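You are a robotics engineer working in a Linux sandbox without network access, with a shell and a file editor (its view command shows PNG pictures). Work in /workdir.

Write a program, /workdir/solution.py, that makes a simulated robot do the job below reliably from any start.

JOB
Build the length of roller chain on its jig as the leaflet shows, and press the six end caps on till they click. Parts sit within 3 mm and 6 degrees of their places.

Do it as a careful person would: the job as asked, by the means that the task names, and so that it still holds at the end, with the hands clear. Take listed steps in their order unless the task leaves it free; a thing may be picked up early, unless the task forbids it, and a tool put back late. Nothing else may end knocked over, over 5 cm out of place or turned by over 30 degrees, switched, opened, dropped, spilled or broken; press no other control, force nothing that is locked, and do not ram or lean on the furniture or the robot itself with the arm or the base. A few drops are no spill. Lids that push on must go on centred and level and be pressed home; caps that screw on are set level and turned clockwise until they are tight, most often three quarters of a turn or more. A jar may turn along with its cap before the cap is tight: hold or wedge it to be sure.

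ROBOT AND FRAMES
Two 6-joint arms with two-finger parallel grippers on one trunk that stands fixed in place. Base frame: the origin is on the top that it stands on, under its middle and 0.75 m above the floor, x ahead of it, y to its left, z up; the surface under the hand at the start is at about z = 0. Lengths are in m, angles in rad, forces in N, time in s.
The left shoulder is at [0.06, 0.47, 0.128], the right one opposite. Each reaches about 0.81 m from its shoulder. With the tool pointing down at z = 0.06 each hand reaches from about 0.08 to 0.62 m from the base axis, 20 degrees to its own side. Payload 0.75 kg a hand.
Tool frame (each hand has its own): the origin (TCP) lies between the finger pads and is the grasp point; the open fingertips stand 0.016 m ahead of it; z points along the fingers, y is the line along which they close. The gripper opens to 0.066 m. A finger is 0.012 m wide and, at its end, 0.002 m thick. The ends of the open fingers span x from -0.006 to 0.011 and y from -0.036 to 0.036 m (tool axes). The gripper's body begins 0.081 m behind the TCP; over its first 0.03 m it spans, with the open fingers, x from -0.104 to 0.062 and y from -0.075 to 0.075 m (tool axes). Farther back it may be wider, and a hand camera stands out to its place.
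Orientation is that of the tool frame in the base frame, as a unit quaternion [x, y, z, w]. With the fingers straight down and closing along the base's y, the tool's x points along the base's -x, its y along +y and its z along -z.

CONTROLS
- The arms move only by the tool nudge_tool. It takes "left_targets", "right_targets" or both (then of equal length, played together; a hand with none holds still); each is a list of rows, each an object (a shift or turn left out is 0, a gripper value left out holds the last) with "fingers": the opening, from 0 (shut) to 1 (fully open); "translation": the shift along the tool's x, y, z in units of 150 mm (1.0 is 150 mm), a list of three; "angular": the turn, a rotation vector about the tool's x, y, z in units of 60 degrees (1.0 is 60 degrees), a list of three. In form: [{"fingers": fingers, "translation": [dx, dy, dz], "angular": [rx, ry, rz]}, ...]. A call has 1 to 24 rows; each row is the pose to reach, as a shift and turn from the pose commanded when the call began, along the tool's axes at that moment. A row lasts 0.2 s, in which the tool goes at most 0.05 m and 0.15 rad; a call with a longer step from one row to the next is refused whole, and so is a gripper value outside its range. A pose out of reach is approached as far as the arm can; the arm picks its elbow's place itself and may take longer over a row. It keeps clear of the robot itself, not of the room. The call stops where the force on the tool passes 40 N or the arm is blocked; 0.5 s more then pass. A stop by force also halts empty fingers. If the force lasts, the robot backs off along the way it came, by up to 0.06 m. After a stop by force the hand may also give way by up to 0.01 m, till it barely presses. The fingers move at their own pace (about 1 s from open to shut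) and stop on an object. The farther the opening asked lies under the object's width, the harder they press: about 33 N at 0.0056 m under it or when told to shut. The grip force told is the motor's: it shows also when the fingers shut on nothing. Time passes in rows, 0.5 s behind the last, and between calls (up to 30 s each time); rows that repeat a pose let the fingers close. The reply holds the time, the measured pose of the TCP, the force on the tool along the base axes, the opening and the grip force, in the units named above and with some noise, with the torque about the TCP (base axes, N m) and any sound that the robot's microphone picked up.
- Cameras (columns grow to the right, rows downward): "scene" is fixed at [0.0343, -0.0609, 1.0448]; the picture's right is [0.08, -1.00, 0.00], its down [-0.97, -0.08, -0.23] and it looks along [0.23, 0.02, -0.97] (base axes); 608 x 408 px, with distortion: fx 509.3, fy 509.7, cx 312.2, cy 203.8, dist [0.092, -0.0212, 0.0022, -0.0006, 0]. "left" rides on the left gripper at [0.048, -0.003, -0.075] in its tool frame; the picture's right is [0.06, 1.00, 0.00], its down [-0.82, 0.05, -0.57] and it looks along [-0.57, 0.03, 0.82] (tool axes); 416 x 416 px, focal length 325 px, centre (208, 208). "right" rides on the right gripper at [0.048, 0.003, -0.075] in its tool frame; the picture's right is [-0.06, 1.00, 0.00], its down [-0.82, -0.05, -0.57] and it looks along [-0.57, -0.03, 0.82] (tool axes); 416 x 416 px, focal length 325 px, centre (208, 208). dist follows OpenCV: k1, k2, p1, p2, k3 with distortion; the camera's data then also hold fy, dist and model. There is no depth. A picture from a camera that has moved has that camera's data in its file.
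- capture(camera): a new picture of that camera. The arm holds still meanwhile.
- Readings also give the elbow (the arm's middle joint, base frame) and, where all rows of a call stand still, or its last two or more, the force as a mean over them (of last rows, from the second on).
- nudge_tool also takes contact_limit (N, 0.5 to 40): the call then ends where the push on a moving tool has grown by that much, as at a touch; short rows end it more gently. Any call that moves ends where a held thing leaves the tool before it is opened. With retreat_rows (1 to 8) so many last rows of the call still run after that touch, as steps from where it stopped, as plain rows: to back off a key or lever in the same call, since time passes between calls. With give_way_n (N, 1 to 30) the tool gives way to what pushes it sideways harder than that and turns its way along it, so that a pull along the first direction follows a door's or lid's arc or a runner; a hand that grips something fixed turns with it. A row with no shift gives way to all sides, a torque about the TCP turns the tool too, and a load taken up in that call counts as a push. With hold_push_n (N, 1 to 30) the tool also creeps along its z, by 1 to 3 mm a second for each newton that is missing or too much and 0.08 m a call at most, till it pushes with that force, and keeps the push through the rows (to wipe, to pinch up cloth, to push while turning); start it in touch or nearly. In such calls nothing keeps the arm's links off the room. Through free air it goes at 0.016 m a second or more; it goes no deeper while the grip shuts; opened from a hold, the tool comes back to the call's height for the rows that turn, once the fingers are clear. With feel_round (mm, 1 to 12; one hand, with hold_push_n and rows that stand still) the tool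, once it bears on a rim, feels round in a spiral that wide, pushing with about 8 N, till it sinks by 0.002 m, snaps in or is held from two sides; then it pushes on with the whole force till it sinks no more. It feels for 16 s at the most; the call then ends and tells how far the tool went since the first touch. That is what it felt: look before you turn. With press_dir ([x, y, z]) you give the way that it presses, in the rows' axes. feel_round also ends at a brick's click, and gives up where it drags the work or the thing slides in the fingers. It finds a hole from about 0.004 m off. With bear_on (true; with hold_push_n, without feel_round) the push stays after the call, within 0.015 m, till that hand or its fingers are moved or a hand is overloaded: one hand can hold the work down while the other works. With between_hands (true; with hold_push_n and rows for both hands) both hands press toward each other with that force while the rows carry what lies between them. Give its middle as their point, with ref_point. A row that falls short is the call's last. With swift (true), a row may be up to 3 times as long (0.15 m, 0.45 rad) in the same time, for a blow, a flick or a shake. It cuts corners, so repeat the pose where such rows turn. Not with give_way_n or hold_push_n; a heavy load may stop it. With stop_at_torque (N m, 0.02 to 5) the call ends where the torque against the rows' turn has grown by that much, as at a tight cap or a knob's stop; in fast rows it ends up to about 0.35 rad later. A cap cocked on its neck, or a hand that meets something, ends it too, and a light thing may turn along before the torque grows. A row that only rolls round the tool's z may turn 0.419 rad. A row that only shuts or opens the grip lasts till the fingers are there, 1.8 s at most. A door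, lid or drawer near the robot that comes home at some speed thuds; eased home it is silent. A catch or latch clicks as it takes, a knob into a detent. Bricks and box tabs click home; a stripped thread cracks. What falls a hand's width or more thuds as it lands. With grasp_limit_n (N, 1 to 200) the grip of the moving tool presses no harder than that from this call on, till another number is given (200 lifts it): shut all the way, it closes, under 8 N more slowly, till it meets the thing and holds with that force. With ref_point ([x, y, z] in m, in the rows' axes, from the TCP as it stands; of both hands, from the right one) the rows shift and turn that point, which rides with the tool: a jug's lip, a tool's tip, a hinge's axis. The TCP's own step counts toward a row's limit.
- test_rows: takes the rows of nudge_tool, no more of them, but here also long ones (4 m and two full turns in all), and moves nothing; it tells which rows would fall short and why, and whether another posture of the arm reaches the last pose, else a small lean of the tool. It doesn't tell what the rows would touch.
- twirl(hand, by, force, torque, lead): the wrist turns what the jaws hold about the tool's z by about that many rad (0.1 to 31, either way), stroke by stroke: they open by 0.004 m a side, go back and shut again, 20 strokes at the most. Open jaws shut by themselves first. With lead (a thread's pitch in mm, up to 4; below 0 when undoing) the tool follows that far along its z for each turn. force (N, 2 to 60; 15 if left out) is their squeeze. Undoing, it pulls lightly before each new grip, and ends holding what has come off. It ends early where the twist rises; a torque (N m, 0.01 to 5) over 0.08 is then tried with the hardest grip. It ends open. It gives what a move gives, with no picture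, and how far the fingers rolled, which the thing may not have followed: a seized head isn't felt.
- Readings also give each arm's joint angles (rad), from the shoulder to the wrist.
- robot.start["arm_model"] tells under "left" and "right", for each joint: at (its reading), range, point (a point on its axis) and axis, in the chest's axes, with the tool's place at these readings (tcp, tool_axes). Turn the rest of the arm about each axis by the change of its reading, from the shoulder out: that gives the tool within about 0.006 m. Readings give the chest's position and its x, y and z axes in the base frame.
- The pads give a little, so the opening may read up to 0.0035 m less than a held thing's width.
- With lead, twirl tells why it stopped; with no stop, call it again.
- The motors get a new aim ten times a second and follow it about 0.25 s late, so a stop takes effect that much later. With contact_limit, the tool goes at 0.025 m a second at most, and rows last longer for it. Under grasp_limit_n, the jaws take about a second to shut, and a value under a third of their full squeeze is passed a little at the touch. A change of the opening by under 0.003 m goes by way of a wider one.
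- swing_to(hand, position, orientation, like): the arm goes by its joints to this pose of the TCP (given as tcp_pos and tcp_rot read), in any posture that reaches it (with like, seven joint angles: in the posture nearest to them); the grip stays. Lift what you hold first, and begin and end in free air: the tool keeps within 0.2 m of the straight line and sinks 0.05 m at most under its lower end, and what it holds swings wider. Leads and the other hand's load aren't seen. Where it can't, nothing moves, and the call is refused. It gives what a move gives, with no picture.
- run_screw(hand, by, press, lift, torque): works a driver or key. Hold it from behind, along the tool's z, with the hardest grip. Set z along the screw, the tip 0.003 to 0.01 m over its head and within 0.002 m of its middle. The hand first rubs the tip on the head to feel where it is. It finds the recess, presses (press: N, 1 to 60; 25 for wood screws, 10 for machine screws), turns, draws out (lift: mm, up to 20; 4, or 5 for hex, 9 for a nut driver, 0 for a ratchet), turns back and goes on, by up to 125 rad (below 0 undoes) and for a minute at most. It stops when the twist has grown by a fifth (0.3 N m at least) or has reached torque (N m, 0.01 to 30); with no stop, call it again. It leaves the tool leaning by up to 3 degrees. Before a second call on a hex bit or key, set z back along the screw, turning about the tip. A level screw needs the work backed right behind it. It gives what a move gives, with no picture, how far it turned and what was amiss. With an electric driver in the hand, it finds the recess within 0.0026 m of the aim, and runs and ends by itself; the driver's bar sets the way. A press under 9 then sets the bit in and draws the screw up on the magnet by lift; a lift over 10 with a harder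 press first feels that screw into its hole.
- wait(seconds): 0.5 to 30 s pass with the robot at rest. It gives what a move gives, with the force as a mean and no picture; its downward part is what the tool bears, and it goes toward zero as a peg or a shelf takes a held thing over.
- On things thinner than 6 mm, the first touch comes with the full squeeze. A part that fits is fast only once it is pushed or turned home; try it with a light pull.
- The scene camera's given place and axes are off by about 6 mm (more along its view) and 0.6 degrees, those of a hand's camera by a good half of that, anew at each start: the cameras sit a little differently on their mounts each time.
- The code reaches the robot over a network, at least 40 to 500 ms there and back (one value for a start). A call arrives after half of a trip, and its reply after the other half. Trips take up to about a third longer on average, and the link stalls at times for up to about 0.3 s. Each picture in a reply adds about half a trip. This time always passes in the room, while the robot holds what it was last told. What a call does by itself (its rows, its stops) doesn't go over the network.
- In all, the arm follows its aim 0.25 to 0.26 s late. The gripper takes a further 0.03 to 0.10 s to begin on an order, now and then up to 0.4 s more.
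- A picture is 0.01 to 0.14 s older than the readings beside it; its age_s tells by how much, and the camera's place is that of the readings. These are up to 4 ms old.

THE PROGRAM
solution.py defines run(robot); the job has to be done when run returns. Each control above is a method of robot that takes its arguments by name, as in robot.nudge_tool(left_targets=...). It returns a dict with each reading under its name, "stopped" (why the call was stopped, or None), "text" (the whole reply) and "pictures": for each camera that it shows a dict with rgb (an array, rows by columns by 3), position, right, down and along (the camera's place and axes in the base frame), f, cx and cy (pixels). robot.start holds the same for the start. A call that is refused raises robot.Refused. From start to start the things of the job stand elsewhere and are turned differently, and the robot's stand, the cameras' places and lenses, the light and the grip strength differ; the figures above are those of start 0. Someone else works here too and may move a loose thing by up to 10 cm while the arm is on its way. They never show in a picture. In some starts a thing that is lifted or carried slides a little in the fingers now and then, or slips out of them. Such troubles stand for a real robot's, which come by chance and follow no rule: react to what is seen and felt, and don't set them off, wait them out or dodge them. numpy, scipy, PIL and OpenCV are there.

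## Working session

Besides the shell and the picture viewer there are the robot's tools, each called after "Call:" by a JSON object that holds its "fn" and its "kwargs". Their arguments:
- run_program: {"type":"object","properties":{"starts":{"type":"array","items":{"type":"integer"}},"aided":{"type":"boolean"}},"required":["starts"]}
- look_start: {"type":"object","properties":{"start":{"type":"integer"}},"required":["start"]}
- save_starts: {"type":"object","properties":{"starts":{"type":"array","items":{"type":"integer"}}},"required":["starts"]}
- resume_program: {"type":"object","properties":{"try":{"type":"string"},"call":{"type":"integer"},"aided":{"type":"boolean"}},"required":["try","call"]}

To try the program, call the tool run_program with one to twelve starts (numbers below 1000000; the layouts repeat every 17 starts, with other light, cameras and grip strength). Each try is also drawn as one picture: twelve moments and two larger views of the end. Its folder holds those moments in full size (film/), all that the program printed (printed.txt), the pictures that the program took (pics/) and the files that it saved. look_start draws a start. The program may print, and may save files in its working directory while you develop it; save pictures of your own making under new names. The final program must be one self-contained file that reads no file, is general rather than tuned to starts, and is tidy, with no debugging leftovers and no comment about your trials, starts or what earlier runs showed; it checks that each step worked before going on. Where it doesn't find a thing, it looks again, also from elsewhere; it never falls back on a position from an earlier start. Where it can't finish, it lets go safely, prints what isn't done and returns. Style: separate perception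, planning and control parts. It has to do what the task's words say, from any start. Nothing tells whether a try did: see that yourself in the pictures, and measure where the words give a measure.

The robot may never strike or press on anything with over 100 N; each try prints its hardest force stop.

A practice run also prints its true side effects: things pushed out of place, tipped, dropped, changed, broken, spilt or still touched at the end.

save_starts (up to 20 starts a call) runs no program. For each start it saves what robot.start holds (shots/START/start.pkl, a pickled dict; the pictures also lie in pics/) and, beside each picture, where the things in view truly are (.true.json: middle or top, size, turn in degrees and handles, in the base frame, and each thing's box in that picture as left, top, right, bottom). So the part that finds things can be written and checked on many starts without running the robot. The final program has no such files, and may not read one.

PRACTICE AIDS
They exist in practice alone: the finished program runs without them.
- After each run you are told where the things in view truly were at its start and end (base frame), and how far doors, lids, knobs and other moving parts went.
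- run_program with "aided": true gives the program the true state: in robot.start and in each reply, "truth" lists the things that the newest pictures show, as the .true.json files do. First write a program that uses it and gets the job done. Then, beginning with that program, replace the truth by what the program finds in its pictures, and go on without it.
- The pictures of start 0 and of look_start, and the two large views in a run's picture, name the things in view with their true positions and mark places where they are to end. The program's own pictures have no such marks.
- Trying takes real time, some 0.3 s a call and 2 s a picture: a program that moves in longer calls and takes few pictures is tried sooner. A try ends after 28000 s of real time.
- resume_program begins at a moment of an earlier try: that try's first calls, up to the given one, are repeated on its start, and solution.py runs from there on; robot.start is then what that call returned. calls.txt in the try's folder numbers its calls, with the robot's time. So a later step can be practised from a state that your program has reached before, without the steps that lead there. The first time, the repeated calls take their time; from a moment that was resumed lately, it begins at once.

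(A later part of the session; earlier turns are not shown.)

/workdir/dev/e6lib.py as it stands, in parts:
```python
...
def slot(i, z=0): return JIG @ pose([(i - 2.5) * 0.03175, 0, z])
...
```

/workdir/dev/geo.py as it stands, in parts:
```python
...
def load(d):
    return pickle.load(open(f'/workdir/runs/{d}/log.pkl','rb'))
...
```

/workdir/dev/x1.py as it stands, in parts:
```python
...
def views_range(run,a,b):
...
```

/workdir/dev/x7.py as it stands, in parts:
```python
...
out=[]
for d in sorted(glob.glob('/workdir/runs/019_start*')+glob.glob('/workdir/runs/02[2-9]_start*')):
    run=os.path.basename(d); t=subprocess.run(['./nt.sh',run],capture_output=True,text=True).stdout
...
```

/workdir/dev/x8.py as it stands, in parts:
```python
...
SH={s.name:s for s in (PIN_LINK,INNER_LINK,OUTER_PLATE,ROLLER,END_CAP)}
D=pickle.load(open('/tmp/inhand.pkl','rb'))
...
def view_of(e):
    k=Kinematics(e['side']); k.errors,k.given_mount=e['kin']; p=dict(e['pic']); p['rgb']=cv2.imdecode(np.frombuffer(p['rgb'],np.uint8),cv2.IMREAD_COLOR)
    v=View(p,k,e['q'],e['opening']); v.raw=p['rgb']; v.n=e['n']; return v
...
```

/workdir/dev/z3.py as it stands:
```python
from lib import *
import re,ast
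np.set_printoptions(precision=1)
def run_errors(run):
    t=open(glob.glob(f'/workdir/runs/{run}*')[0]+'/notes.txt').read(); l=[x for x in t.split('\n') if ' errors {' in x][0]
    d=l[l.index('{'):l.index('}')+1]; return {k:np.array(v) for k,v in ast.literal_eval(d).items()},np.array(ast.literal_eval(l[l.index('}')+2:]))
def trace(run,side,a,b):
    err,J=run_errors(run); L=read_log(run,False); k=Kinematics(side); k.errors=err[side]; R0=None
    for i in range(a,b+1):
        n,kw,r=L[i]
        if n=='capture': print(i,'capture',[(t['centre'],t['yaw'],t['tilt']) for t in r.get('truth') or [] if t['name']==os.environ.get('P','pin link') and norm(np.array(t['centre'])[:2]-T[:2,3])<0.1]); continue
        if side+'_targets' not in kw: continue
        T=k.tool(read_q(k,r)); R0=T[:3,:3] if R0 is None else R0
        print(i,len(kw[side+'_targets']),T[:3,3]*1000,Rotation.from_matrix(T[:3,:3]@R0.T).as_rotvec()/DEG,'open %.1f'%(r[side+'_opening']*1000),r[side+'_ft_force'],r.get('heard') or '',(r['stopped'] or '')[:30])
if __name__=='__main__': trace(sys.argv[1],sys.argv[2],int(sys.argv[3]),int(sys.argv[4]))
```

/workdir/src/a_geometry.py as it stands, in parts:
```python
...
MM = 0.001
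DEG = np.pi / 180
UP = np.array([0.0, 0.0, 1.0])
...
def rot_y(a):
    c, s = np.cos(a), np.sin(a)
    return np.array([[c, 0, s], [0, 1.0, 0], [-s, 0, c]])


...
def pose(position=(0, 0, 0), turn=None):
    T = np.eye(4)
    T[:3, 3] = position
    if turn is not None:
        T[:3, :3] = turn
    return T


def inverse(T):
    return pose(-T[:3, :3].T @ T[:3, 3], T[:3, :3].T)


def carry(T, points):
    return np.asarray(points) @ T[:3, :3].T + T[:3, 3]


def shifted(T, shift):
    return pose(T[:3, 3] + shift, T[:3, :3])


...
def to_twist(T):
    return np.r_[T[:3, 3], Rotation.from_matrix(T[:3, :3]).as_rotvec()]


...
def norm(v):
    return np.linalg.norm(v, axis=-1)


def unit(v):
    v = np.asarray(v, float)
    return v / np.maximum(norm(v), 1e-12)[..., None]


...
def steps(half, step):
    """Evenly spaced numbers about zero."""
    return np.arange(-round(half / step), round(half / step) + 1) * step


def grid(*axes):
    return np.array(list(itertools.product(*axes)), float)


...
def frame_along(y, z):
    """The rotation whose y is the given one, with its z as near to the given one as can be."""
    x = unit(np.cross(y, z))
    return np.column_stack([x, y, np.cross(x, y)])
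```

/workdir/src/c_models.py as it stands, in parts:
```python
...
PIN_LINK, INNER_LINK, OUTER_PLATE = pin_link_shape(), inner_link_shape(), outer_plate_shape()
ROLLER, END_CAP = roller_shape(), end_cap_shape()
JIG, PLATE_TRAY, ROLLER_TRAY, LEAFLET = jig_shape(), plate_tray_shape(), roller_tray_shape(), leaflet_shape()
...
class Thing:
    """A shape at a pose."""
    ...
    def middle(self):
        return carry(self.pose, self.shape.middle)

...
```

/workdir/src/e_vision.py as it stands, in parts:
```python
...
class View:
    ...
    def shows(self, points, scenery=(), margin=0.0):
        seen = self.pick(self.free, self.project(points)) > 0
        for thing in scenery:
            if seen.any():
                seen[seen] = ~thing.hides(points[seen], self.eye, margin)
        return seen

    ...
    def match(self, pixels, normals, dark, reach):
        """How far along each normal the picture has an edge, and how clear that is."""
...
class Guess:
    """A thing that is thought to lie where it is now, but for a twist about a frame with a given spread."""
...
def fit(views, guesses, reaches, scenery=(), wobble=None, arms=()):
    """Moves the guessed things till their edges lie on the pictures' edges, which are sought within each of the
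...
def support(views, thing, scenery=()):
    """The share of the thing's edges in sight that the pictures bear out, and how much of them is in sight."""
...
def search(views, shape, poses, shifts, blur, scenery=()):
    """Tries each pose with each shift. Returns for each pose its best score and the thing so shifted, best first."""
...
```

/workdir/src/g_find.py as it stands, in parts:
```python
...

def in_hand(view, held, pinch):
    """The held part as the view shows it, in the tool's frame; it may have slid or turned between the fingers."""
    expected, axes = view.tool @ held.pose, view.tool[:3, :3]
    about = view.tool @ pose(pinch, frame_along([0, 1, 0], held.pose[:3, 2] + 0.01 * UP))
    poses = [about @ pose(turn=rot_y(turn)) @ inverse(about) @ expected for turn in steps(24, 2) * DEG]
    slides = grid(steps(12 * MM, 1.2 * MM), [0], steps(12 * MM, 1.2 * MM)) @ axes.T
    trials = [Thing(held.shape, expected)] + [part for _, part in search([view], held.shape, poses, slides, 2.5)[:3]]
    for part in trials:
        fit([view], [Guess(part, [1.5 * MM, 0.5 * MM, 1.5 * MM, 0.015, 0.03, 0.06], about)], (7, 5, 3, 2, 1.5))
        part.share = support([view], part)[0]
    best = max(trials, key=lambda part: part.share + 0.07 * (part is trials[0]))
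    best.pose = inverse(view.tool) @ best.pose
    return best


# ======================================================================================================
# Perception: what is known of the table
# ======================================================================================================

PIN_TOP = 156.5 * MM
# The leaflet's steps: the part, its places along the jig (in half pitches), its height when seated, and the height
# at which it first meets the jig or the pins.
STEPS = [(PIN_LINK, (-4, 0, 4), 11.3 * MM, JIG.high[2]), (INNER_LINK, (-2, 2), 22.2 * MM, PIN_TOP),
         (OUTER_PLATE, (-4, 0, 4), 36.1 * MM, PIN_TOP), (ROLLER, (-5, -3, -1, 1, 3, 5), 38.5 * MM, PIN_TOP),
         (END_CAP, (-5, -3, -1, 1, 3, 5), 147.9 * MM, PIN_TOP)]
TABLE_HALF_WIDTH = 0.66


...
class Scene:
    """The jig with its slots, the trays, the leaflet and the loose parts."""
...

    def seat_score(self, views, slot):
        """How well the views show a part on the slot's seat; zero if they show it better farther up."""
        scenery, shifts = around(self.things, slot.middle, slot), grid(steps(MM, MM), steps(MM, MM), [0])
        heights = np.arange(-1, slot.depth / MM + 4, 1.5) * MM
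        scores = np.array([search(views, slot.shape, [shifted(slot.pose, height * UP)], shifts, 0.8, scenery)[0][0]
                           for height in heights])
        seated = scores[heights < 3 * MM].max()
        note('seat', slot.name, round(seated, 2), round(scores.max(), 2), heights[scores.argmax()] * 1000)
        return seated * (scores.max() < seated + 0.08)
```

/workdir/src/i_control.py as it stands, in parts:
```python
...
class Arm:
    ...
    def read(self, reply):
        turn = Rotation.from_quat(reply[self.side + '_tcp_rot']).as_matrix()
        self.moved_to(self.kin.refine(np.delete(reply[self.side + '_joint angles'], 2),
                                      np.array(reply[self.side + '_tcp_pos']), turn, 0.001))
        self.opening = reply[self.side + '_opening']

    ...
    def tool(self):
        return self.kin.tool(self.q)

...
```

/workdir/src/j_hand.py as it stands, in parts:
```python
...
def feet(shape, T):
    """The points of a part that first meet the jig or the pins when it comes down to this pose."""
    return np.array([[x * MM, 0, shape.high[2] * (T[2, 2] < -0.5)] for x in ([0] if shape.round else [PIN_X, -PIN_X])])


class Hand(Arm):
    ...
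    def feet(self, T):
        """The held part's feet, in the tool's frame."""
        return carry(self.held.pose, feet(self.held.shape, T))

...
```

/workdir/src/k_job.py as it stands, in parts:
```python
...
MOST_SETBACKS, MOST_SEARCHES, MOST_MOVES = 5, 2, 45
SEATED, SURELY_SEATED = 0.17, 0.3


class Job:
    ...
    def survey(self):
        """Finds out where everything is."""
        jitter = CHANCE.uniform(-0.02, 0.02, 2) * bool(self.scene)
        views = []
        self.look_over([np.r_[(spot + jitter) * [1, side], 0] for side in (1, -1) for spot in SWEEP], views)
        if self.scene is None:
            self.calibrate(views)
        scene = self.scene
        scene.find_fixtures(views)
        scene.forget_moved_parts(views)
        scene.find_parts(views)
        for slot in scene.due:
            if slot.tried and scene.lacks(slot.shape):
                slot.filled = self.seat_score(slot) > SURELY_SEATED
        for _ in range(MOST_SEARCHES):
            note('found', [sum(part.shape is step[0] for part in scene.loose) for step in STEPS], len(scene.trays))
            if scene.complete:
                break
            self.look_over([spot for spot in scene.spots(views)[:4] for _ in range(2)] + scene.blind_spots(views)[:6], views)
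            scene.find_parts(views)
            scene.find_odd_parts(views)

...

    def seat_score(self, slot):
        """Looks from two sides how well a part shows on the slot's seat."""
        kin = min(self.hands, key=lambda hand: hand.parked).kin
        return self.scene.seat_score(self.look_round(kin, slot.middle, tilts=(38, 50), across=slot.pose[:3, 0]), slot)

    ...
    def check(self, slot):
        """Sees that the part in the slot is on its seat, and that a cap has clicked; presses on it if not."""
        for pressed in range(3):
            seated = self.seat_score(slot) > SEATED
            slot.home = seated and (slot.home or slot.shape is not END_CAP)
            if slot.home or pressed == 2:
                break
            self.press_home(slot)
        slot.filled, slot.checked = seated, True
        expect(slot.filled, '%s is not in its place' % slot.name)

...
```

```bash
cd /workdir/dev; cat > y4.py <<'E'
from x8 import *
import collections
np.set_printoptions(precision=1)
Rs=pickle.load(open('/tmp/trials_0.pkl','rb'))+pickle.load(open('/tmp/trials_1.pkl','rb'))
for r in Rs:
    e=D[r['i']]; sh=SH[e['name']]; r['name']=e['name']; r['lean']=e['lean']
    T=e['tool']@(r['ref'] if r['ref'] is not None else r['held']); ft=feet(sh,T)
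    r['rows']=[]
    for s,a,P in r['trials']:
        tw=to_twist(pose(-r['pinch'])@P@inverse(r['held'])@pose(r['pinch']))
        err=norm(carry(e['tool']@P,ft)[:,:2]-carry(T,ft)[:,:2]).max()*1000 if r['ref'] is not None else norm(tw[3:])*100
        r['rows'].append((s,a,norm(tw[:3])*1000,norm(tw[3:])/DEG,err))
    r['rows']=np.array(r['rows'])
def ev(name,f,use,verbose=False):
    C=collections.Counter(); N=collections.Counter()
    for r in Rs:
        rows=r['rows'][use]; sc=f(rows); err=rows[sc.argmax(),4]
        grp=r['name'] if r['name']!='roller' else 'roller'+('B' if 25<=r['lean']<=35 else 'M' if r['lean']==45 else '')
        N[grp,r['kind']]+=1; C[grp,r['kind']]+=err>2.5
        if verbose and err>2.5 and r['kind']!='turn': print(D[r['i']]['run'],D[r['i']]['n'],r['name'],r['lean'],r['kind'],'\n',rows.T*np.array([100,1,1,1,1])[:,None])
    print('%-28s'%name,' | '.join(g[:7]+' '+','.join('%d/%d'%(C[g,k],N[g,k]) for k in ('real','slide','turn')) for g in sorted({k[0] for k in N})))
first=lambda rows: np.arange(len(rows))==0
if __name__=='__main__':
    ev('old',lambda x:x[:,0]+0.07*first(x),[0,2,3,4])
    for a in (0.0,0.2,0.3):
      for b in (0,0.2,0.5,1.0):
        ev(f'ev a{a} b{b}',lambda x:(x[:,0]-a)*x[:,1]-b*x[:,3],[0,1,5,6,7])
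    for b in (0.005,0.01,0.02):
        ev(f'share b{b}',lambda x:x[:,0]-b*x[:,3],[0,1,2,3,4])
        ev(f'share*sqrt b{b}',lambda x:x[:,0]*np.sqrt(x[:,1]/x[0,1])-b*x[:,3],[0,1,2,3,4,5,6,7])
E
python y4.py
```

```text
old                          end cap 0/27,3/51,1/51 | inner l 0/41,4/97,3/97 | outer p 0/58,1/125,4/125 | pin lin 0/76,3/152,2/152 | roller 0/72,5/152,5/152 | rollerB 3/21,29/43,34/43 | rollerM 2/12,11/24,10/24
ev a0.0 b0                   end cap 0/27,3/51,4/51 | inner l 1/41,9/97,13/97 | outer p 0/58,1/125,4/125 | pin lin 0/76,1/152,2/152 | roller 0/72,10/152,6/152 | rollerB 17/21,37/43,40/43 | rollerM 3/12,5/24,7/24
ev a0.0 b0.2                 end cap 0/27,0/51,4/51 | inner l 1/41,3/97,14/97 | outer p 0/58,1/125,6/125 | pin lin 0/76,1/152,2/152 | roller 0/72,7/152,7/152 | rollerB 15/21,34/43,42/43 | rollerM 3/12,4/24,7/24
ev a0.0 b0.5                 end cap 0/27,0/51,11/51 | inner l 1/41,1/97,17/97 | outer p 0/58,1/125,7/125 | pin lin 0/76,1/152,1/152 | roller 0/72,5/152,8/152 | rollerB 14/21,33/43,42/43 | rollerM 2/12,4/24,7/24
ev a0.0 b1.0                 end cap 0/27,0/51,15/51 | inner l 1/41,0/97,22/97 | outer p 0/58,1/125,22/125 | pin lin 0/76,1/152,5/152 | roller 0/72,3/152,14/152 | rollerB 13/21,26/43,42/43 | rollerM 1/12,0/24,7/24
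ev a0.2 b0                   end cap 0/27,1/51,1/51 | inner l 1/41,3/97,10/97 | outer p 0/58,1/125,3/125 | pin lin 0/76,1/152,2/152 | roller 0/72,6/152,6/152 | rollerB 16/21,36/43,38/43 | rollerM 3/12,5/24,7/24
ev a0.2 b0.2                 end cap 0/27,0/51,3/51 | inner l 1/41,2/97,13/97 | outer p 0/58,1/125,5/125 | pin lin 0/76,1/152,2/152 | roller 0/72,4/152,6/152 | rollerB 14/21,30/43,40/43 | rollerM 3/12,5/24,7/24
ev a0.2 b0.5                 end cap 0/27,0/51,12/51 | inner l 1/41,1/97,16/97 | outer p 0/58,1/125,7/125 | pin lin 0/76,1/152,2/152 | roller 0/72,3/152,7/152 | rollerB 13/21,27/43,40/43 | rollerM 2/12,4/24,7/24
ev a0.2 b1.0                 end cap 0/27,0/51,15/51 | inner l 1/41,0/97,18/97 | outer p 0/58,1/125,25/125 | pin lin 0/76,1/152,3/152 | roller 0/72,3/152,13/152 | rollerB 12/21,19/43,41/43 | rollerM 1/12,0/24,6/24
ev a0.3 b0                   end cap 0/27,0/51,1/51 | inner l 1/41,3/97,8/97 | outer p 0/58,1/125,3/125 | pin lin 0/76,1/152,2/152 | roller 0/72,5/152,6/152 | rollerB 16/21,33/43,38/43 | rollerM 3/12,5/24,7/24
ev a0.3 b0.2                 end cap 0/27,0/51,3/51 | inner l 1/41,1/97,10/97 | outer p 0/58,1/125,5/125 | pin lin 0/76,1/152,2/152 | roller 0/72,4/152,6/152 | rollerB 14/21,27/43,40/43 | rollerM 3/12,5/24,7/24
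ev a0.3 b0.5                 end cap 0/27,0/51,14/51 | inner l 1/41,0/97,14/97 | outer p 0/58,1/125,7/125 | pin lin 0/76,1/152,2/152 | roller 0/72,3/152,6/152 | rollerB 13/21,24/43,40/43 | rollerM 1/12,3/24,7/24
ev a0.3 b1.0                 end cap 0/27,0/51,15/51 | inner l 1/41,0/97,18/97 | outer p 0/58,1/125,25/125 | pin lin 0/76,1/152,3/152 | roller 0/72,3/152,12/152 | rollerB 11/21,15/43,40/43 | rollerM 1/12,0/24,7/24
share b0.005                 end cap 0/27,0/51,1/51 | inner l 0/41,2/97,7/97 | outer p 0/58,1/125,6/125 | pin lin 0/76,1/152,2/152 | roller 0/72,4/152,5/152 | rollerB 4/21,9/43,36/43 | rollerM 2/12,3/24,11/24
share*sqrt b0.005            end cap 0/27,0/51,1/51 | inner l 1/41,1/97,12/97 | outer p 0/58,1/125,5/125 | pin lin 0/76,1/152,2/152 | roller 0/72,4/152,5/152 | rollerB 14/21,32/43,41/43 | rollerM 3/12,6/24,9/24
share b0.01                  end cap 0/27,0/51,4/51 | inner l 0/41,2/97,13/97 | outer p 0/58,1/125,7/125 | pin lin 0/76,1/152,3/152 | roller 0/72,3/152,5/152 | rollerB 1/21,6/43,38/43 | rollerM 2/12,1/24,13/24
share*sqrt b0.01             end cap 0/27,0/51,4/51 | inner l 1/41,0/97,16/97 | outer p 0/58,1/125,6/125 | pin lin 0/76,1/152,2/152 | roller 0/72,4/152,5/152 | rollerB 13/21,29/43,41/43 | rollerM 2/12,1/24,8/24
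share b0.02                  end cap 0/27,0/51,13/51 | inner l 0/41,2/97,28/97 | outer p 0/58,1/125,23/125 | pin lin 1/76,1/152,14/152 | roller 0/72,2/152,20/152 | rollerB 1/21,5/43,39/43 | rollerM 1/12,0/24,16/24
share*sqrt b0.02             end cap 0/27,0/51,14/51 | inner l 1/41,0/97,31/97 | outer p 0/58,1/125,26/125 | pin lin 1/76,1/152,15/152 | roller 0/72,3/152,17/152 | rollerB 12/21,27/43,41/43 | rollerM 1/12,0/24,10/24
```

```bash
cd /workdir/dev; cat > y5.py <<'E'
from y4 import *
def rule(th,m):
    def f(x):
        un=np.arange(len(x))<2; best=x[:2,0].max()
        s=x[:,0]+m*un+0.03*first(x)
        if best>th: s=s-10*~un
        return s
    return f
for th in (0.45,0.5,0.55,0.6):
    for m in (0.05,0.1,0.15): ev(f'th{th} m{m}',rule(th,m),[0,1,2,3,4])
def both(m,k):
    def f(x):
        un=np.arange(len(x))<2; b=(x[:2,0]+0.03*first(x)[:2]).argmax(); E=(x[:,0]-0.2)*x[:,1]
        ok=un|((x[:,0]>x[b,0]+m)&(E>E[b]*k))
        return x[:,0]+0.03*first(x)-10*~ok
    return f
for m in (0.05,0.1,0.15,0.2):
    for k in (1,1.2): ev(f'both m{m} k{k}',both(m,k),[0,1,2,3,4])
ev('x',both(0.15,1.0),[0,1,2,3,4],True)
E
python y5.py | cut -c1-230 | head -120
```

```text
th0.45 m0.05                 end cap 0/27,0/51,12/51 | inner l 1/41,2/97,38/97 | outer p 0/58,0/125,17/125 | pin lin 0/76,0/152,44/152 | roller 0/72,2/152,33/152 | rollerB 0/21,5/43,38/43 | rollerM 1/12,0/24,14/24
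th0.45 m0.1                  end cap 0/27,0/51,12/51 | inner l 1/41,2/97,39/97 | outer p 0/58,0/125,18/125 | pin lin 0/76,0/152,44/152 | roller 0/72,2/152,33/152 | rollerB 0/21,5/43,38/43 | rollerM 1/12,0/24,14/24
th0.45 m0.15                 end cap 0/27,0/51,12/51 | inner l 1/41,2/97,39/97 | outer p 0/58,0/125,18/125 | pin lin 0/76,0/152,44/152 | roller 0/72,2/152,33/152 | rollerB 0/21,5/43,38/43 | rollerM 1/12,0/24,14/24
th0.5 m0.05                  end cap 0/27,0/51,12/51 | inner l 1/41,2/97,31/97 | outer p 0/58,0/125,10/125 | pin lin 0/76,0/152,27/152 | roller 0/72,2/152,21/152 | rollerB 0/21,5/43,38/43 | rollerM 1/12,0/24,14/24
th0.5 m0.1                   end cap 0/27,0/51,12/51 | inner l 1/41,2/97,32/97 | outer p 0/58,0/125,12/125 | pin lin 0/76,0/152,27/152 | roller 0/72,2/152,21/152 | rollerB 0/21,5/43,38/43 | rollerM 1/12,0/24,14/24
th0.5 m0.15                  end cap 0/27,0/51,12/51 | inner l 1/41,2/97,33/97 | outer p 0/58,0/125,12/125 | pin lin 0/76,0/152,27/152 | roller 0/72,2/152,21/152 | rollerB 0/21,5/43,38/43 | rollerM 1/12,0/24,14/24
th0.55 m0.05                 end cap 0/27,0/51,9/51 | inner l 0/41,2/97,19/97 | outer p 0/58,0/125,8/125 | pin lin 0/76,0/152,17/152 | roller 0/72,2/152,11/152 | rollerB 0/21,5/43,36/43 | rollerM 1/12,0/24,14/24
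th0.55 m0.1                  end cap 0/27,0/51,9/51 | inner l 0/41,2/97,21/97 | outer p 0/58,0/125,10/125 | pin lin 0/76,0/152,17/152 | roller 0/72,2/152,11/152 | rollerB 0/21,5/43,36/43 | rollerM 1/12,0/24,14/24
th0.55 m0.15                 end cap 0/27,0/51,10/51 | inner l 1/41,2/97,22/97 | outer p 0/58,0/125,10/125 | pin lin 0/76,0/152,18/152 | roller 0/72,2/152,13/152 | rollerB 0/21,5/43,36/43 | rollerM 1/12,0/24,14/24
th0.6 m0.05                  end cap 0/27,0/51,6/51 | inner l 0/41,2/97,13/97 | outer p 0/58,0/125,6/125 | pin lin 0/76,1/152,8/152 | roller 0/72,3/152,5/152 | rollerB 0/21,5/43,36/43 | rollerM 1/12,0/24,12/24
th0.6 m0.1                   end cap 0/27,0/51,6/51 | inner l 0/41,2/97,15/97 | outer p 0/58,0/125,8/125 | pin lin 0/76,1/152,9/152 | roller 0/72,3/152,5/152 | rollerB 0/21,5/43,36/43 | rollerM 1/12,0/24,13/24
th0.6 m0.15                  end cap 0/27,0/51,8/51 | inner l 1/41,2/97,16/97 | outer p 0/58,0/125,8/125 | pin lin 0/76,1/152,10/152 | roller 0/72,2/152,9/152 | rollerB 0/21,5/43,36/43 | rollerM 1/12,0/24,13/24
both m0.05 k1                end cap 0/27,0/51,1/51 | inner l 0/41,2/97,5/97 | outer p 0/58,0/125,5/125 | pin lin 0/76,1/152,2/152 | roller 0/72,3/152,5/152 | rollerB 4/21,5/43,38/43 | rollerM 2/12,2/24,11/24
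both m0.05 k1.2              end cap 0/27,0/51,2/51 | inner l 0/41,2/97,7/97 | outer p 0/58,0/125,5/125 | pin lin 0/76,1/152,2/152 | roller 0/72,3/152,6/152 | rollerB 4/21,5/43,38/43 | rollerM 1/12,1/24,11/24
both m0.1 k1                 end cap 0/27,0/51,1/51 | inner l 0/41,2/97,9/97 | outer p 0/58,0/125,7/125 | pin lin 0/76,1/152,4/152 | roller 0/72,3/152,5/152 | rollerB 0/21,5/43,38/43 | rollerM 1/12,0/24,12/24
both m0.1 k1.2               end cap 0/27,0/51,2/51 | inner l 0/41,2/97,11/97 | outer p 0/58,0/125,7/125 | pin lin 0/76,1/152,4/152 | roller 0/72,3/152,6/152 | rollerB 0/21,5/43,38/43 | rollerM 1/12,0/24,12/24
both m0.15 k1                end cap 0/27,0/51,5/51 | inner l 1/41,2/97,14/97 | outer p 0/58,0/125,7/125 | pin lin 0/76,1/152,7/152 | roller 0/72,2/152,8/152 | rollerB 0/21,5/43,38/43 | rollerM 1/12,0/24,13/24
both m0.15 k1.2              end cap 0/27,0/51,6/51 | inner l 1/41,2/97,14/97 | outer p 0/58,0/125,7/125 | pin lin 0/76,1/152,7/152 | roller 0/72,2/152,8/152 | rollerB 0/21,5/43,38/43 | rollerM 1/12,0/24,13/24
both m0.2 k1                 end cap 0/27,0/51,11/51 | inner l 1/41,2/97,18/97 | outer p 0/58,0/125,11/125 | pin lin 0/76,1/152,10/152 | roller 0/72,2/152,15/152 | rollerB 0/21,5/43,38/43 | rollerM 1/12,0/24,13/24
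both m0.2 k1.2               end cap 0/27,0/51,11/51 | inner l 1/41,2/97,18/97 | outer p 0/58,0/125,11/125 | pin lin 0/76,1/152,10/152 | roller 0/72,2/152,15/152 | rollerB 0/21,5/43,38/43 | rollerM 1/12,0/24,13/24
019_start126 299 inner link 45 real 
 [[35.3 53.7 67.2 66.4 53.7]
 [77.1 82.  77.4 78.4 82. ]
 [ 0.8  6.7  3.9  3.8  6.7]
 [ 3.1  1.2  2.7  3.   1.2]
 [ 2.3  3.   0.1  0.2  3. ]]
019_start128 590 roller 25 slide 
 [[24.8 19.8 68.6 27.4 68.8]
 [75.  23.  26.  75.  26. ]
 [ 0.5 10.6  8.7  7.7  8.2]
 [ 1.9  0.5  5.7 17.9  7.8]
 [11.4  2.4 10.6 33.  14.4]]
019_start129 212 pin link 15 slide 
 [[10.5 58.1 77.2 81.8 58.1]
 [83.6 84.3 85.7 87.4 84.3]
 [ 1.   6.6 10.  12.1  6.6]
 [ 0.7  0.2  2.1  2.7  0.2]
 [ 4.6  1.   5.8  7.   1. ]]
022_start138 377 inner link 45 slide 
 [[30.1 56.1 68.3 56.1 66.4]
 [77.1 87.3 90.7 87.3 81.5]
 [ 1.2  8.4  8.9  8.4  5. ]
 [ 0.9  2.4 14.   2.4  1.3]
 [ 0.8  8.6  5.5  8.6  4.4]]
022_start139 656 roller 5 slide 
 [[63.5 59.4 59.4 61.  67.7]
 [63.5 61.5 61.5 64.5 61. ]
 [ 1.3  6.5  6.5  1.4  9. ]
 [ 1.3  0.9  0.9  2.2  0.8]
 [ 2.6  0.5  0.5  2.9  0.7]]
022_start142 586 roller 25 slide 
 [[ 2.6 30.3 61.4 29.9 66.1]
 [77.5 24.  25.  72.  72. ]
 [ 1.  11.6  8.1  7.3  7.8]
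 [ 1.2  0.3 11.5 15.5 12.1]
 [10.2  1.3 21.4 28.5 22.2]]
022_start144 966 roller 35 slide 
 [[-2.7  5.7 45.1 39.9 68.3]
 [75.  28.  71.5 73.5 26. ]
 [ 0.9 15.1  7.9  8.3  9.1]
 [ 1.2  0.7 12.7 10.9  7.4]
 [ 9.1  6.8 23.3 20.  13.8]]
022_start150 639 roller 35 slide 
 [[ 0.7 31.6 63.4 59.9 64.6]
 [74.5 25.  25.  26.  71.5]
 [ 0.3  5.8  7.4  6.1  6.3]
 [ 1.1  0.3  2.1 11.8 13.8]
 [ 4.9  1.1  3.9 21.8 25.2]]
022_start151 773 roller 45 real 
 [[46.5 56.5 77.7 77.9 67.9]
 [70.  72.  71.  71.  26. ]
 [ 2.2  6.   1.6  1.8  2.2]
 [ 2.6  2.   4.3  4.3 11.6]
 [ 4.5  3.4  7.4  7.5 20.2]]
019_start126 481 roller 35 slide 
 [[10.9 33.  68.  67.7 66.9]
 [74.  25.  26.  26.  26. ]
 [ 1.5 12.4  8.3  8.   7.3]
 [ 2.4  0.1  5.9  7.9 11.9]
 [14.1  1.2 11.  14.6 22. ]]
022_start138 370 inner link 45 slide 
 [[41.8 59.1 71.5 59.1 59.1]
 [76.1 85.6 78.2 85.6 82.8]
 [ 0.9  8.7  4.7  8.7  4. ]
 [ 2.   2.1  2.1  2.1  9.1]
 [ 0.8  7.9  3.1  7.9  2.5]]
022_start139 648 roller 5 slide 
 [[46.5 64.8 59.  64.8 47. ]
 [63.  61.  61.  61.  65. ]
 [ 1.5  6.9  7.2  6.9  2.6]
 [ 1.1  1.   0.7  1.   1.6]
 [ 0.3  3.6  0.5  3.6  0.9]]
x                            end cap 0/27,0/51,5/51 | inner l 1/41,2/97,14/97 | outer p 0/58,0/125,7/125 | pin lin 0/76,1/152,7/152 | roller 0/72,2/152,8/152 | rollerB 0/21,5/43,38/43 | rollerM 1/12,0/24,13/24
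```

```bash
cd /workdir; python - <<'E'
import re
p='src/g_find.py'; s=open(p).read()
a=s.index('def in_hand('); b=s.index('\n\n# =====',a)
new='''def in_hand(view, held, pinch):
    """The held part as the view shows it, in the tool's frame. It may have slid between the fingers. That it has
    turned there is believed only if the view shows it clearly, since a part that is seen end on may seem so anyway."""
    def slides(half, step):
        return grid(steps(half, step), [0], steps(half, step)) @ view.tool[:3, :3].T

    def fitted(part):
        fit([view], [Guess(part, [1.5 * MM, 0.5 * MM, 1.5 * MM, 0.015, 0.03, 0.06], about)], (7, 5, 3, 2, 1.5))
        part.share, amount = support([view], part)
        part.evidence = (part.share - 0.2) * amount
        return part

    def sought(poses, shifts):
        return [fitted(part) for _, part in search([view], held.shape, poses, shifts, 2.5)[:3]]

    expected = view.tool @ held.pose
    about = view.tool @ pose(pinch, frame_along([0, 1, 0], held.pose[:3, 2] + 0.01 * UP))
    same = fitted(Thing(held.shape, expected))
    slid = sought([shifted(expected, slide) for slide in slides(12 * MM, 4 * MM)], slides(2.4 * MM, 1.2 * MM))
    turned = sought([about @ pose(turn=rot_y(turn)) @ inverse(about) @ expected for turn in steps(28, 2) * DEG],
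                    slides(12 * MM, 1.2 * MM))
    best = max([same] + slid, key=lambda part: part.share + 0.05 * (part is same))
    best = max([best] + [part for part in turned if part.share > best.share + 0.1 and part.evidence > best.evidence],
               key=lambda part: part.share)
    best.pose = inverse(view.tool) @ best.pose
    return best
'''
open(p,'w').write(s[:a]+new+s[b:])
E
cd dev; cat > y6.py <<'E'
"""in_hand on the stored cases."""
from x8 import *
import collections
K=int(sys.argv[1]); C=collections.Counter(); N=collections.Counter(); np.set_printoptions(precision=1)
last=None
for r in pickle.load(open(f'/tmp/trials_{K}.pkl','rb')):
    e=D[r['i']]; sh=SH[e['name']]
    if e['name']!='roller' and r['kind']!='real' and r['i']%6>1: continue
    if last!=r['i']: v=view_of(e); last=r['i']
    seen=in_hand(v,Thing(sh,r['held']),r['pinch']); P=seen.pose
    T=e['tool']@(r['ref'] if r['ref'] is not None else r['held']); ft=feet(sh,T)
    tw=to_twist(pose(-r['pinch'])@P@inverse(r['held'])@pose(r['pinch']))
    err=norm(carry(e['tool']@P,ft)[:,:2]-carry(T,ft)[:,:2]).max()*1000 if r['ref'] is not None else norm(tw[3:])*100
    grp=e['name'] if e['name']!='roller' else 'roller'+('B' if 25<=e['lean']<=35 else 'M' if e['lean']==45 else '')
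    N[grp,r['kind']]+=1; C[grp,r['kind']]+=err>2.5
    if err>2.5 and r['kind']!='turn' or err>1.5 and r['kind']=='real': print(e['run'],e['n'],e['name'],e['lean'],r['kind'],'err %.1f share %.2f was %.2f'%(err,seen.share,e['share']),tw*[1000,1000,1000,57,57,57],e['tw'])
print(' | '.join(g[:7]+' '+','.join('%d/%d'%(C[g,k],N[g,k]) for k in ('real','slide','turn')) for g in sorted({k[0] for k in N})))
E
export OMP_NUM_THREADS=1; time (python y6.py 0 > /tmp/o0 & python y6.py 1 >/tmp/o1; wait); cat /tmp/o0 /tmp/o1
```

```text
022_start139 656 roller 5 slide err 2.6 share 0.63 was 0.62 [ 1.  -0.1 -0.9  0.2  1.2  0.3] [ 1.4  0.8 -2.3  0.7  2.4 -0.3]
022_start151 773 roller 45 real err 7.5 share 0.78 was 0.78 [ 1.4  0.1 -1.1 -0.6  4.2  0.1] [ 1.4  0.1 -1.1 -0.6  4.2  0.1]
end cap 0/19,0/6,0/6 | inner l 0/26,0/15,1/15 | outer p 0/42,0/21,0/21 | pin lin 0/50,0/27,0/27 | roller 0/50,1/76,3/76 | rollerB 0/17,0/21,20/21 | rollerM 1/8,0/12,7/12
022_start139 473 outer plate 30 real err 2.7 share 0.72 was 0.69 [-0.8  0.6 -2.2  0.3 -0.8  0.2] [-2.9  0.6 -0.2  0.4  0.6 -0.1]
end cap 0/8,0/6,0/6 | inner l 0/15,0/18,2/18 | outer p 1/16,0/21,0/21 | pin lin 0/26,0/24,2/24 | roller 0/22,0/76,3/76 | rollerB 0/4,0/22,20/22 | rollerM 0/4,0/12,6/12
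real	1m53.729s
user	3m17.882s
sys	0m3.771s
```

```bash
cd /workdir/dev; cat nt.sh; ./nt.sh 022_start140 | grep -n "seat\|MOVE\|SETB" | tail -32; grep -n "def run_errors" -A8 z3.py
```

```text
#!/bin/bash
# notes of a run, one line per note
python3 - "$@" <<'PY'
import sys,re,glob
t=open(glob.glob(f'/workdir/runs/{sys.argv[1]}*')[0]+'/notes.txt').read()
t=re.sub(r'\n \[',' [',t); t=re.sub(r'(\d\.\d\d)\d+',r'\1',t); t=re.sub(r' +',' ',t).replace('np.float64','').replace('[ ','[').replace(' ]',']')
print(t)
PY
45:#281 MOVE inner link 2 left 0.8 [377.9 130.5 6.5] slot w 47.4 lean 35 at [0. 0. 7.] deep 11.5
53:#320 seat inner link 2 0.44 0.44 -1.0
55:#324 MOVE outer plate 1 left 1.6 [214.4 422.4 25.4] slot w 15.7 lean 20 at [0. 0. 1.1] deep 12.0
63:#358 seat outer plate 1 0.51 0.51 0.5
65:#362 MOVE outer plate 2 left 1.3 [211.4 352.4 25.3] slot w 15.7 lean 0 at [0. 0. 1.1] deep 12.0
73:#395 seat outer plate 2 0.51 0.51 0.5
75:#399 MOVE outer plate 3 left 1.3 [208.3 283. 25.5] slot w 15.7 lean 0 at [0. 0. 1.1] deep 12.0
83:#437 seat outer plate 3 0.5 0.5 0.5
85:#441 MOVE roller 1 left 2.0 [255.4 -144.7 70.9] slot w 20.5 lean 45 at [0. 0. 96.] deep 4.0
93:#487 seat roller 1 0.66 0.66 0.5
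95:#491 MOVE roller 2 left 2.7 [313.7 -160.7 70.4] slot w 20.5 lean 45 at [0. 0. 96.] deep 4.0
103:#529 seat roller 2 0.68 0.68 -1.0
105:#535 MOVE roller 3 right 2.7 [239. -207.4 70.1] slot w 20.5 lean 45 at [0. 0. 96.] deep 4.0
125:#602 seat roller 3 0.18 0.18 -1.0
127:#606 MOVE roller 4 right 2.0 [297. -223.3 70.] slot w 20.5 lean 45 at [0. 0. 96.] deep 4.0
135:#653 seat roller 4 0.21 0.21 2.0
137:#657 MOVE roller 5 right 1.4 [222. -270.5 70.6] slot w 20.5 lean 35 at [0. 0. 96.] deep 4.0
149:#703 seat roller 5 0.67 0.67 -1.0
151:#707 MOVE roller 6 right 1.0 [280.4 -285.9 70.5] slot w 20.5 lean 25 at [0. 0. 96.] deep 4.0
159:#747 seat roller 6 0.71 0.71 0.5
161:#752 MOVE end cap 1 left 0.2 [157.1 -118.6 23.8] slot w 15.8 lean 20 at [0. 0. 8.5] deep 12.0
170:#787 seat end cap 1 0.72 0.72 0.5
172:#791 MOVE end cap 2 left 0.5 [202.7 -130.5 24.1] slot w 15.8 lean 30 at [0. 0. 8.5] deep 12.0
181:#830 seat end cap 2 0.69 0.69 0.5
183:#834 MOVE end cap 3 left 1.0 [140.4 -181. 24.1] slot w 15.8 lean 30 at [0. 0. 8.5] deep 12.0
192:#872 seat end cap 3 0.68 0.68 0.5
194:#877 MOVE end cap 4 right 0.5 [186. -193.4 23.5] slot w 15.8 lean 30 at [0. 0. 8.5] deep 12.0
203:#912 seat end cap 4 0.73 0.73 -1.0
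205:#916 MOVE end cap 5 right 0.3 [123.5 -244. 23.9] slot w 15.8 lean 20 at [0. 0. 8.5] deep 12.0
214:#948 seat end cap 5 0.75 0.75 -1.0
216:#952 MOVE end cap 6 right 0.2 [169.2 -256.1 24.1] slot w 15.8 lean 20 at [0. 0. 8.5] deep 12.0
225:#993 seat end cap 6 0.78 0.78 0.5
4:def run_errors(run):
5-    t=open(glob.glob(f'/workdir/runs/{run}*')[0]+'/notes.txt').read(); l=[x for x in t.split('\n') if ' errors {' in x][0]
6-    d=l[l.index('{'):l.index('}')+1]; return {k:np.array(v) for k,v in ast.literal_eval(d).items()},np.array(ast.literal_eval(l[l.index('}')+2:]))
7-def trace(run,side,a,b):
8-    err,J=run_errors(run); L=read_log(run,False); k=Kinematics(side); k.errors=err[side]; R0=None
9-    for i in range(a,b+1):
10-        n,kw,r=L[i]
11-        if n=='capture': print(i,'capture',[(t['centre'],t['yaw'],t['tilt']) for t in r.get('truth') or [] if t['name']==os.environ.get('P','pin link') and norm(np.array(t['centre'])[:2]-T[:2,3])<0.1]); continue
12-        if side+'_targets' not in kw: continue
```

```bash
cd /workdir/dev; cat > y7.py <<'E'
"""Seat scores of filled and of empty slots."""
from x1 import *
import re,subprocess,collections
K=int(sys.argv[1]); out=[]
for d in sorted(glob.glob('/workdir/runs/019_start*')+glob.glob('/workdir/runs/022_start*'))[K::2]:
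    run=os.path.basename(d); t=subprocess.run(['./nt.sh',run],capture_output=True,text=True).stdout
    if ' errors {' not in t or run=='022_start140': continue
    kins,V,J=views_range(run,100,10**5); sc=Scene(Thing(JIG,J)); S={s.name:s for s in sc.slots}
    for l in t.split('\n'):
        m=re.match(r'#(\d+) seat (.* \d) (\S+) (\S+) (\S+)',l)
        if not m: continue
        n=int(m[1]); slot=S[m[2]]; views=[v for v in V if n-6<v.n<=n][-2:]; ok=float(m[3])>0.3 and float(m[4])<float(m[3])+0.08
        slot.filled=ok
        ac=max(abs(unit(slot.middle-v.eye)@J[:3,0]) for v in views) if views else -1
        out.append((run,n,slot.name,slot.shape.name,'full' if ok else 'bad',float(m[3]),ac,len(views)))
        for o in sc.due:
            if o is not slot and not any(f'MOVE {o.name}' in x for x in t[:t.index(l)].split('\n')) and all(v.shows(o.middle[None])[0] for v in views) and norm((o.middle-slot.middle)[:2])<0.1:
                out.append((run,n,o.name,o.shape.name,'empty',sc.seat_score(views,o),ac,len(views)))
pickle.dump(out,open(f'/tmp/seat_{K}.pkl','wb'))
E
export OMP_NUM_THREADS=1; time (python y7.py 0  & python y7.py 1; wait); python - <<'E'
import pickle,collections,numpy as np
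np.set_printoptions(precision=2,suppress=True)
O=pickle.load(open('/tmp/seat_0.pkl','rb'))+pickle.load(open('/tmp/seat_1.pkl','rb'))
G=collections.defaultdict(list)
for o in O: G[o[3],o[4]].append(o[5])
for k in sorted(G): a=np.sort(G[k]); print(k,len(a),a[:4],np.median(a).round(2),a[-4:])
for o in O:
    if o[4]=='bad': print(o)
print(np.percentile([o[6] for o in O],[10,50,75,90,100]), collections.Counter(o[7] for o in O))
E
```

```text
('end cap', 'empty') 125 [-0.02 -0.02 -0.02 -0.01] 0.04 [0.11 0.12 0.12 0.12]
('end cap', 'full') 96 [0.67 0.69 0.69 0.69] 0.73 [0.77 0.77 0.77 0.77]
('inner link', 'bad') 1 [0.05] 0.05 [0.05]
('inner link', 'empty') 59 [-0.03 -0.03 -0.03 -0.02] 0.0 [0.11 0.12 0.12 0.14]
('inner link', 'full') 38 [0.31 0.32 0.33 0.35] 0.42 [0.46 0.48 0.48 0.48]
('outer plate', 'bad') 2 [0.23 0.28] 0.26 [0.23 0.28]
('outer plate', 'empty') 80 [0. 0. 0. 0.] 0.07 [0.25 0.29 0.3  0.3 ]
('outer plate', 'full') 53 [0.43 0.44 0.45 0.46] 0.52 [0.57 0.57 0.59 0.6 ]
('pin link', 'bad') 1 [0.05] 0.05 [0.05]
('pin link', 'empty') 35 [-0.02 -0.01 -0.01 -0.01] 0.02 [0.05 0.05 0.05 0.06]
('pin link', 'full') 65 [0.62 0.62 0.62 0.62] 0.67 [0.71 0.71 0.73 0.73]
('roller', 'bad') 9 [-0.11 -0.1  -0.1  -0.1 ] -0.09 [-0.08 -0.08  0.06  0.13]
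('roller', 'empty') 205 [-0.17 -0.15 -0.13 -0.13] 0.0 [0.05 0.09 0.1  0.13]
('roller', 'full') 96 [0.63 0.66 0.66 0.66] 0.72 [0.77 0.77 0.77 0.77]
('019_start128', 464, 'outer plate 3', 'outer plate', 'bad', 0.23, np.float64(0.5732072396588367), 2)
('022_start144', 239, 'pin link 1', 'pin link', 'bad', 0.05, np.float64(0.7088566813794761), 2)
('022_start151', 631, 'roller 2', 'roller', 'bad', 0.13, np.float64(0.43567348069825174), 2)
('022_start151', 635, 'roller 2', 'roller', 'bad', -0.08, np.float64(0.23102918686525725), 2)
('022_start151', 639, 'roller 2', 'roller', 'bad', -0.09, np.float64(0.23096584566951883), 2)
('022_start151', 716, 'roller 2', 'roller', 'bad', -0.08, np.float64(0.22948109088155313), 2)
('019_start121', 502, 'outer plate 3', 'outer plate', 'bad', 0.28, np.float64(0.00426276368207757), 2)
('022_start150', 699, 'roller 6', 'roller', 'bad', -0.1, np.float64(0.2874365050845628), 2)
('022_start150', 703, 'roller 6', 'roller', 'bad', -0.1, np.float64(0.2963634384311967), 2)
('022_start150', 707, 'roller 6', 'roller', 'bad', -0.1, np.float64(0.2877078548885538), 2)
('022_start150', 781, 'roller 6', 'roller', 'bad', -0.11, np.float64(0.2900568367464127), 2)
('022_start150', 913, 'roller 6', 'roller', 'bad', 0.06, np.float64(0.43215581687547383), 2)
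('022_start152', 455, 'inner link 2', 'inner link', 'bad', 0.05, np.float64(0.01407225540584466), 2)
[0.   0.23 0.25 0.44 0.71] Counter({2: 865})
real	1m6.591s
user	1m54.870s
sys	0m3.131s
```

```bash
cd /workdir; python - <<'E'
p='src/k_job.py'; s=open(p).read()
s=s.replace("""SEATED, SURELY_SEATED = 0.17, 0.3
""","")
s=s.replace("slot.filled = self.seat_score(slot) > SURELY_SEATED","slot.filled = self.looks_seated(slot)")
s=s.replace('''    def seat_score(self, slot):
        """Looks from two sides how well a part shows on the slot's seat."""
        kin = min(self.hands, key=lambda hand: hand.parked).kin
        return self.scene.seat_score(self''','''    def looks_seated(self, slot):
        """Looks from two sides whether there is a part on the slot's seat."""
        kin = min(self.hands, key=lambda hand: hand.parked).kin
        return self.scene.seated(self''')
s=s.replace("seated = self.seat_score(slot) > SEATED","seated = self.looks_seated(slot)")
open(p,'w').write(s)
p='src/g_find.py'; s=open(p).read()
s=s.replace('''    def seat_score(self, views, slot):
        """How well the views show a part on the slot's seat; zero if they show it better farther up."""''','''    def seated(self, views, slot):
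        """Whether the views show a part on the slot's seat, and do not show it better farther up."""''')
s=s.replace("        return seated * (scores.max() < seated + 0.08)","        return seated > max(SEATED[slot.shape], scores.max() - 0.08)")
s=s.replace("TABLE_HALF_WIDTH = 0.66\n","""# The share of a part's edges that shows when it is on its seat, and that the chain without it does not mimic.
SEATED = {PIN_LINK: 0.4, INNER_LINK: 0.22, OUTER_PLATE: 0.36, ROLLER: 0.45, END_CAP: 0.45}
TABLE_HALF_WIDTH = 0.66
""")
open(p,'w').write(s)
E
cd dev; ./nt.sh 022_start146 | grep -v "errors" | tail -32 | cut -c1-200; cat w1.py; ls /workdir/runs/022_start146/ /workdir/runs/022_start146/film
```

```text
#222 enter [0. 0.] [[-0.4 0.1 -6.5] [-0.4 0.1 -6.3]]
#223 slid 3.77 [-0.1 -0.7 2.]
#230 seat pin link 3 0.67 0.67 0.5
#234 side 0.89 [0.7 -0.3 0.6 -0. -0. -0.4]
#234 MOVE inner link 1 left 1.7 [112.2 299.6 8.2] slot w 47.4 lean 35 at [0. 0. 7.] deep 11.5
#238 close 0.58 -0.01 89 [0. -0. 0.1 -0.1 -0. 0.]
#238 SETBACK the inner link is not where it was
#307 found [0, 2, 3, 6, 6] 2
#311 side 0.83 [0.2 -0. 0.2 -0.1 0.1 0.]
#311 MOVE inner link 2 right 1.0 [188.6 24.6 7.3] slot w 47.4 lean 35 at [0. 0. 7.] deep 11.5
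#314 close 0.8 0.75 89 [-0.1 0.1 -0.7 -0.6 -0.1 -0.]
#320 take miss [-0.3 0.8 0.8] open 46.1
#322 !! stopped in row 13 (right hand): the held thing left the tool; the commanded pose is now the measured one []
#322 heard thud
#322 SETBACK stopped on the way up
#396 found [0, 2, 3, 6, 6] 2
#401 side 0.86 [0. -0.2 -0.3 0.2 -0.1 0.]
#401 MOVE inner link 2 left 0.8 [183.3 38.2 7.] slot w 47.4 lean 35 at [0. 0. 7.] deep 11.5
#405 close 0.84 0.79 89 [-0.1 -0. -0.3 -0.5 0. 0.]
#417 take miss [1.1 -0.4 0.9] open 46.1
#422 in hand 0.89 [1. 0.1 0.6 -0.4 -0.2 -0.3]
#431 dip [[0.6 -1. -7.9] [0.6 -1. -7.1]]
#432 in hand 0.82 [1. 0.2 0.5 -0.5 -0.1 -0.3]
#432 enter [0. 0.] [[0.6 -1. -8.4] [0.6 -1. -7.6]]
#440 slid 127.76 [0.5 -0.7 1.7]
#448 seat inner link 2 0.48 0.48 -1.0
#448 SETBACK no inner link is found within reach
#518 found [0, 1, 3, 6, 6] 2
#518 SETBACK no inner link is found within reach
#591 found [0, 1, 3, 6, 6] 2
#591 SETBACK no inner link is found within reach

from lib import *
SH={s.name:s for s in (PIN_LINK,INNER_LINK,OUTER_PLATE,ROLLER,END_CAP,PLATE_TRAY,ROLLER_TRAY,LEAFLET)}
def load_scene(n):
    ks,J,F,Lo=pickle.load(open(f'/tmp/scene_{n}.pkl','rb'))
    kins=[Kinematics(s) for s in SIDES]
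    for k in kins: k.errors,k.given_mount=ks[k.side]
    sc=Scene(Thing(JIG,J)); sc.trays=[Thing(SH[a],T) for a,T in F if a!='leaflet']; sc.leaflet=[Thing(SH[a],T) for a,T in F if a=='leaflet'][0]
    sc.loose=[Thing(SH[a],T) for a,T in Lo]
    return kins,sc
if __name__=='__main__':
  for n in map(int,sys.argv[1:]):
    kins,sc=load_scene(n); print('==',n,n%17,sc.jig.pose[:2,3]); T0=time.time()
    latest=None
    for shape,*_ in STEPS:
        for s in sc.slots: s.filled|=[x[0] for x in STEPS].index(s.shape)<[x[0] for x in STEPS].index(shape)
        for tries in range(20):
            slots=[s for s in sc.slots if s.shape is shape and not s.filled]
            if not slots or not any(p.shape is shape for p in sc.loose): break
            t0=time.time(); m=plan_step(kins,sc,sc.things,[],latest)
            if m is None: print(shape.name,'NO PLAN %.1fs'%(time.time()-t0),[np.round(p.middle*1000) for p in sc.loose if p.shape is shape],[s.name for s in slots]); break
            if m.part in sc.slots: print("SHIFT",m.part.name); m.part=sc.vacate(m.part)
            a,b=m.start.hold(m.kin,m.grasp),m.end.hold(m.kin,m.grasp)
            ta,tb=a.pose@m.grasp.pose,b.pose@m.grasp.pose
            if m.cost>float(os.environ.get('C',0)) or time.time()-t0>3: print('%-13s %-5s cost %.1f (g%.1f a%.1f b%.1f) from %s to %s lean %.0f/%.0f w %.0f d %.0f short %.0f  %.1fs'%(m.slot.name,m.kin.side,m.cost,m.grasp.cost,a.cost,b.cost,np.round(m.part.middle*1000),'slot' if m.end.slot else np.round(m.end.pose[:3,3]*1000),np.arccos(-ta[2,2])/DEG,np.arccos(-tb[2,2])/DEG,m.grasp.width*1000,m.grasp.pinch[2]*1000,b.short*1000,time.time()-t0))
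            if m.end.slot: sc.loose.remove(m.part); m.slot.filled=True; latest=None
            else: m.part.pose=b.pose; latest=(m.part,m.slot)
    print('%.0fs'%(time.time()-T0))
def load_state(run,upto):
    ks,J,F,Lo,fl,Q=pickle.load(open(f'/tmp/state_{run}_{upto}.pkl','rb'))
    kins=[Kinematics(s) for s in SIDES]
    for k in kins: k.errors,k.given_mount=ks[k.side]
    sc=Scene(Thing(JIG,J)); sc.trays=[Thing(SH[a],T) for a,T in F if a!='leaflet']; sc.leaflet=[Thing(SH[a],T) for a,T in F if a=='leaflet'][0]
    sc.loose=[Thing(SH[a],T) for a,T in Lo]
    for s,f in zip(sc.slots,fl): s.filled=f
    return kins,sc,Q
/workdir/runs/022_start146/:
calls.txt
film
film.png
log.pkl
notes.txt
pics
printed.txt
solution.py

/workdir/runs/022_start146/film:
00_0s.png
01_44s.png
02_95s.png
03_143s.png
04_238s.png
05_363s.png
06_563s.png
07_779s.png
08_964s.png
09_1131s.png
10_1392s.png
11_1554s.png
```

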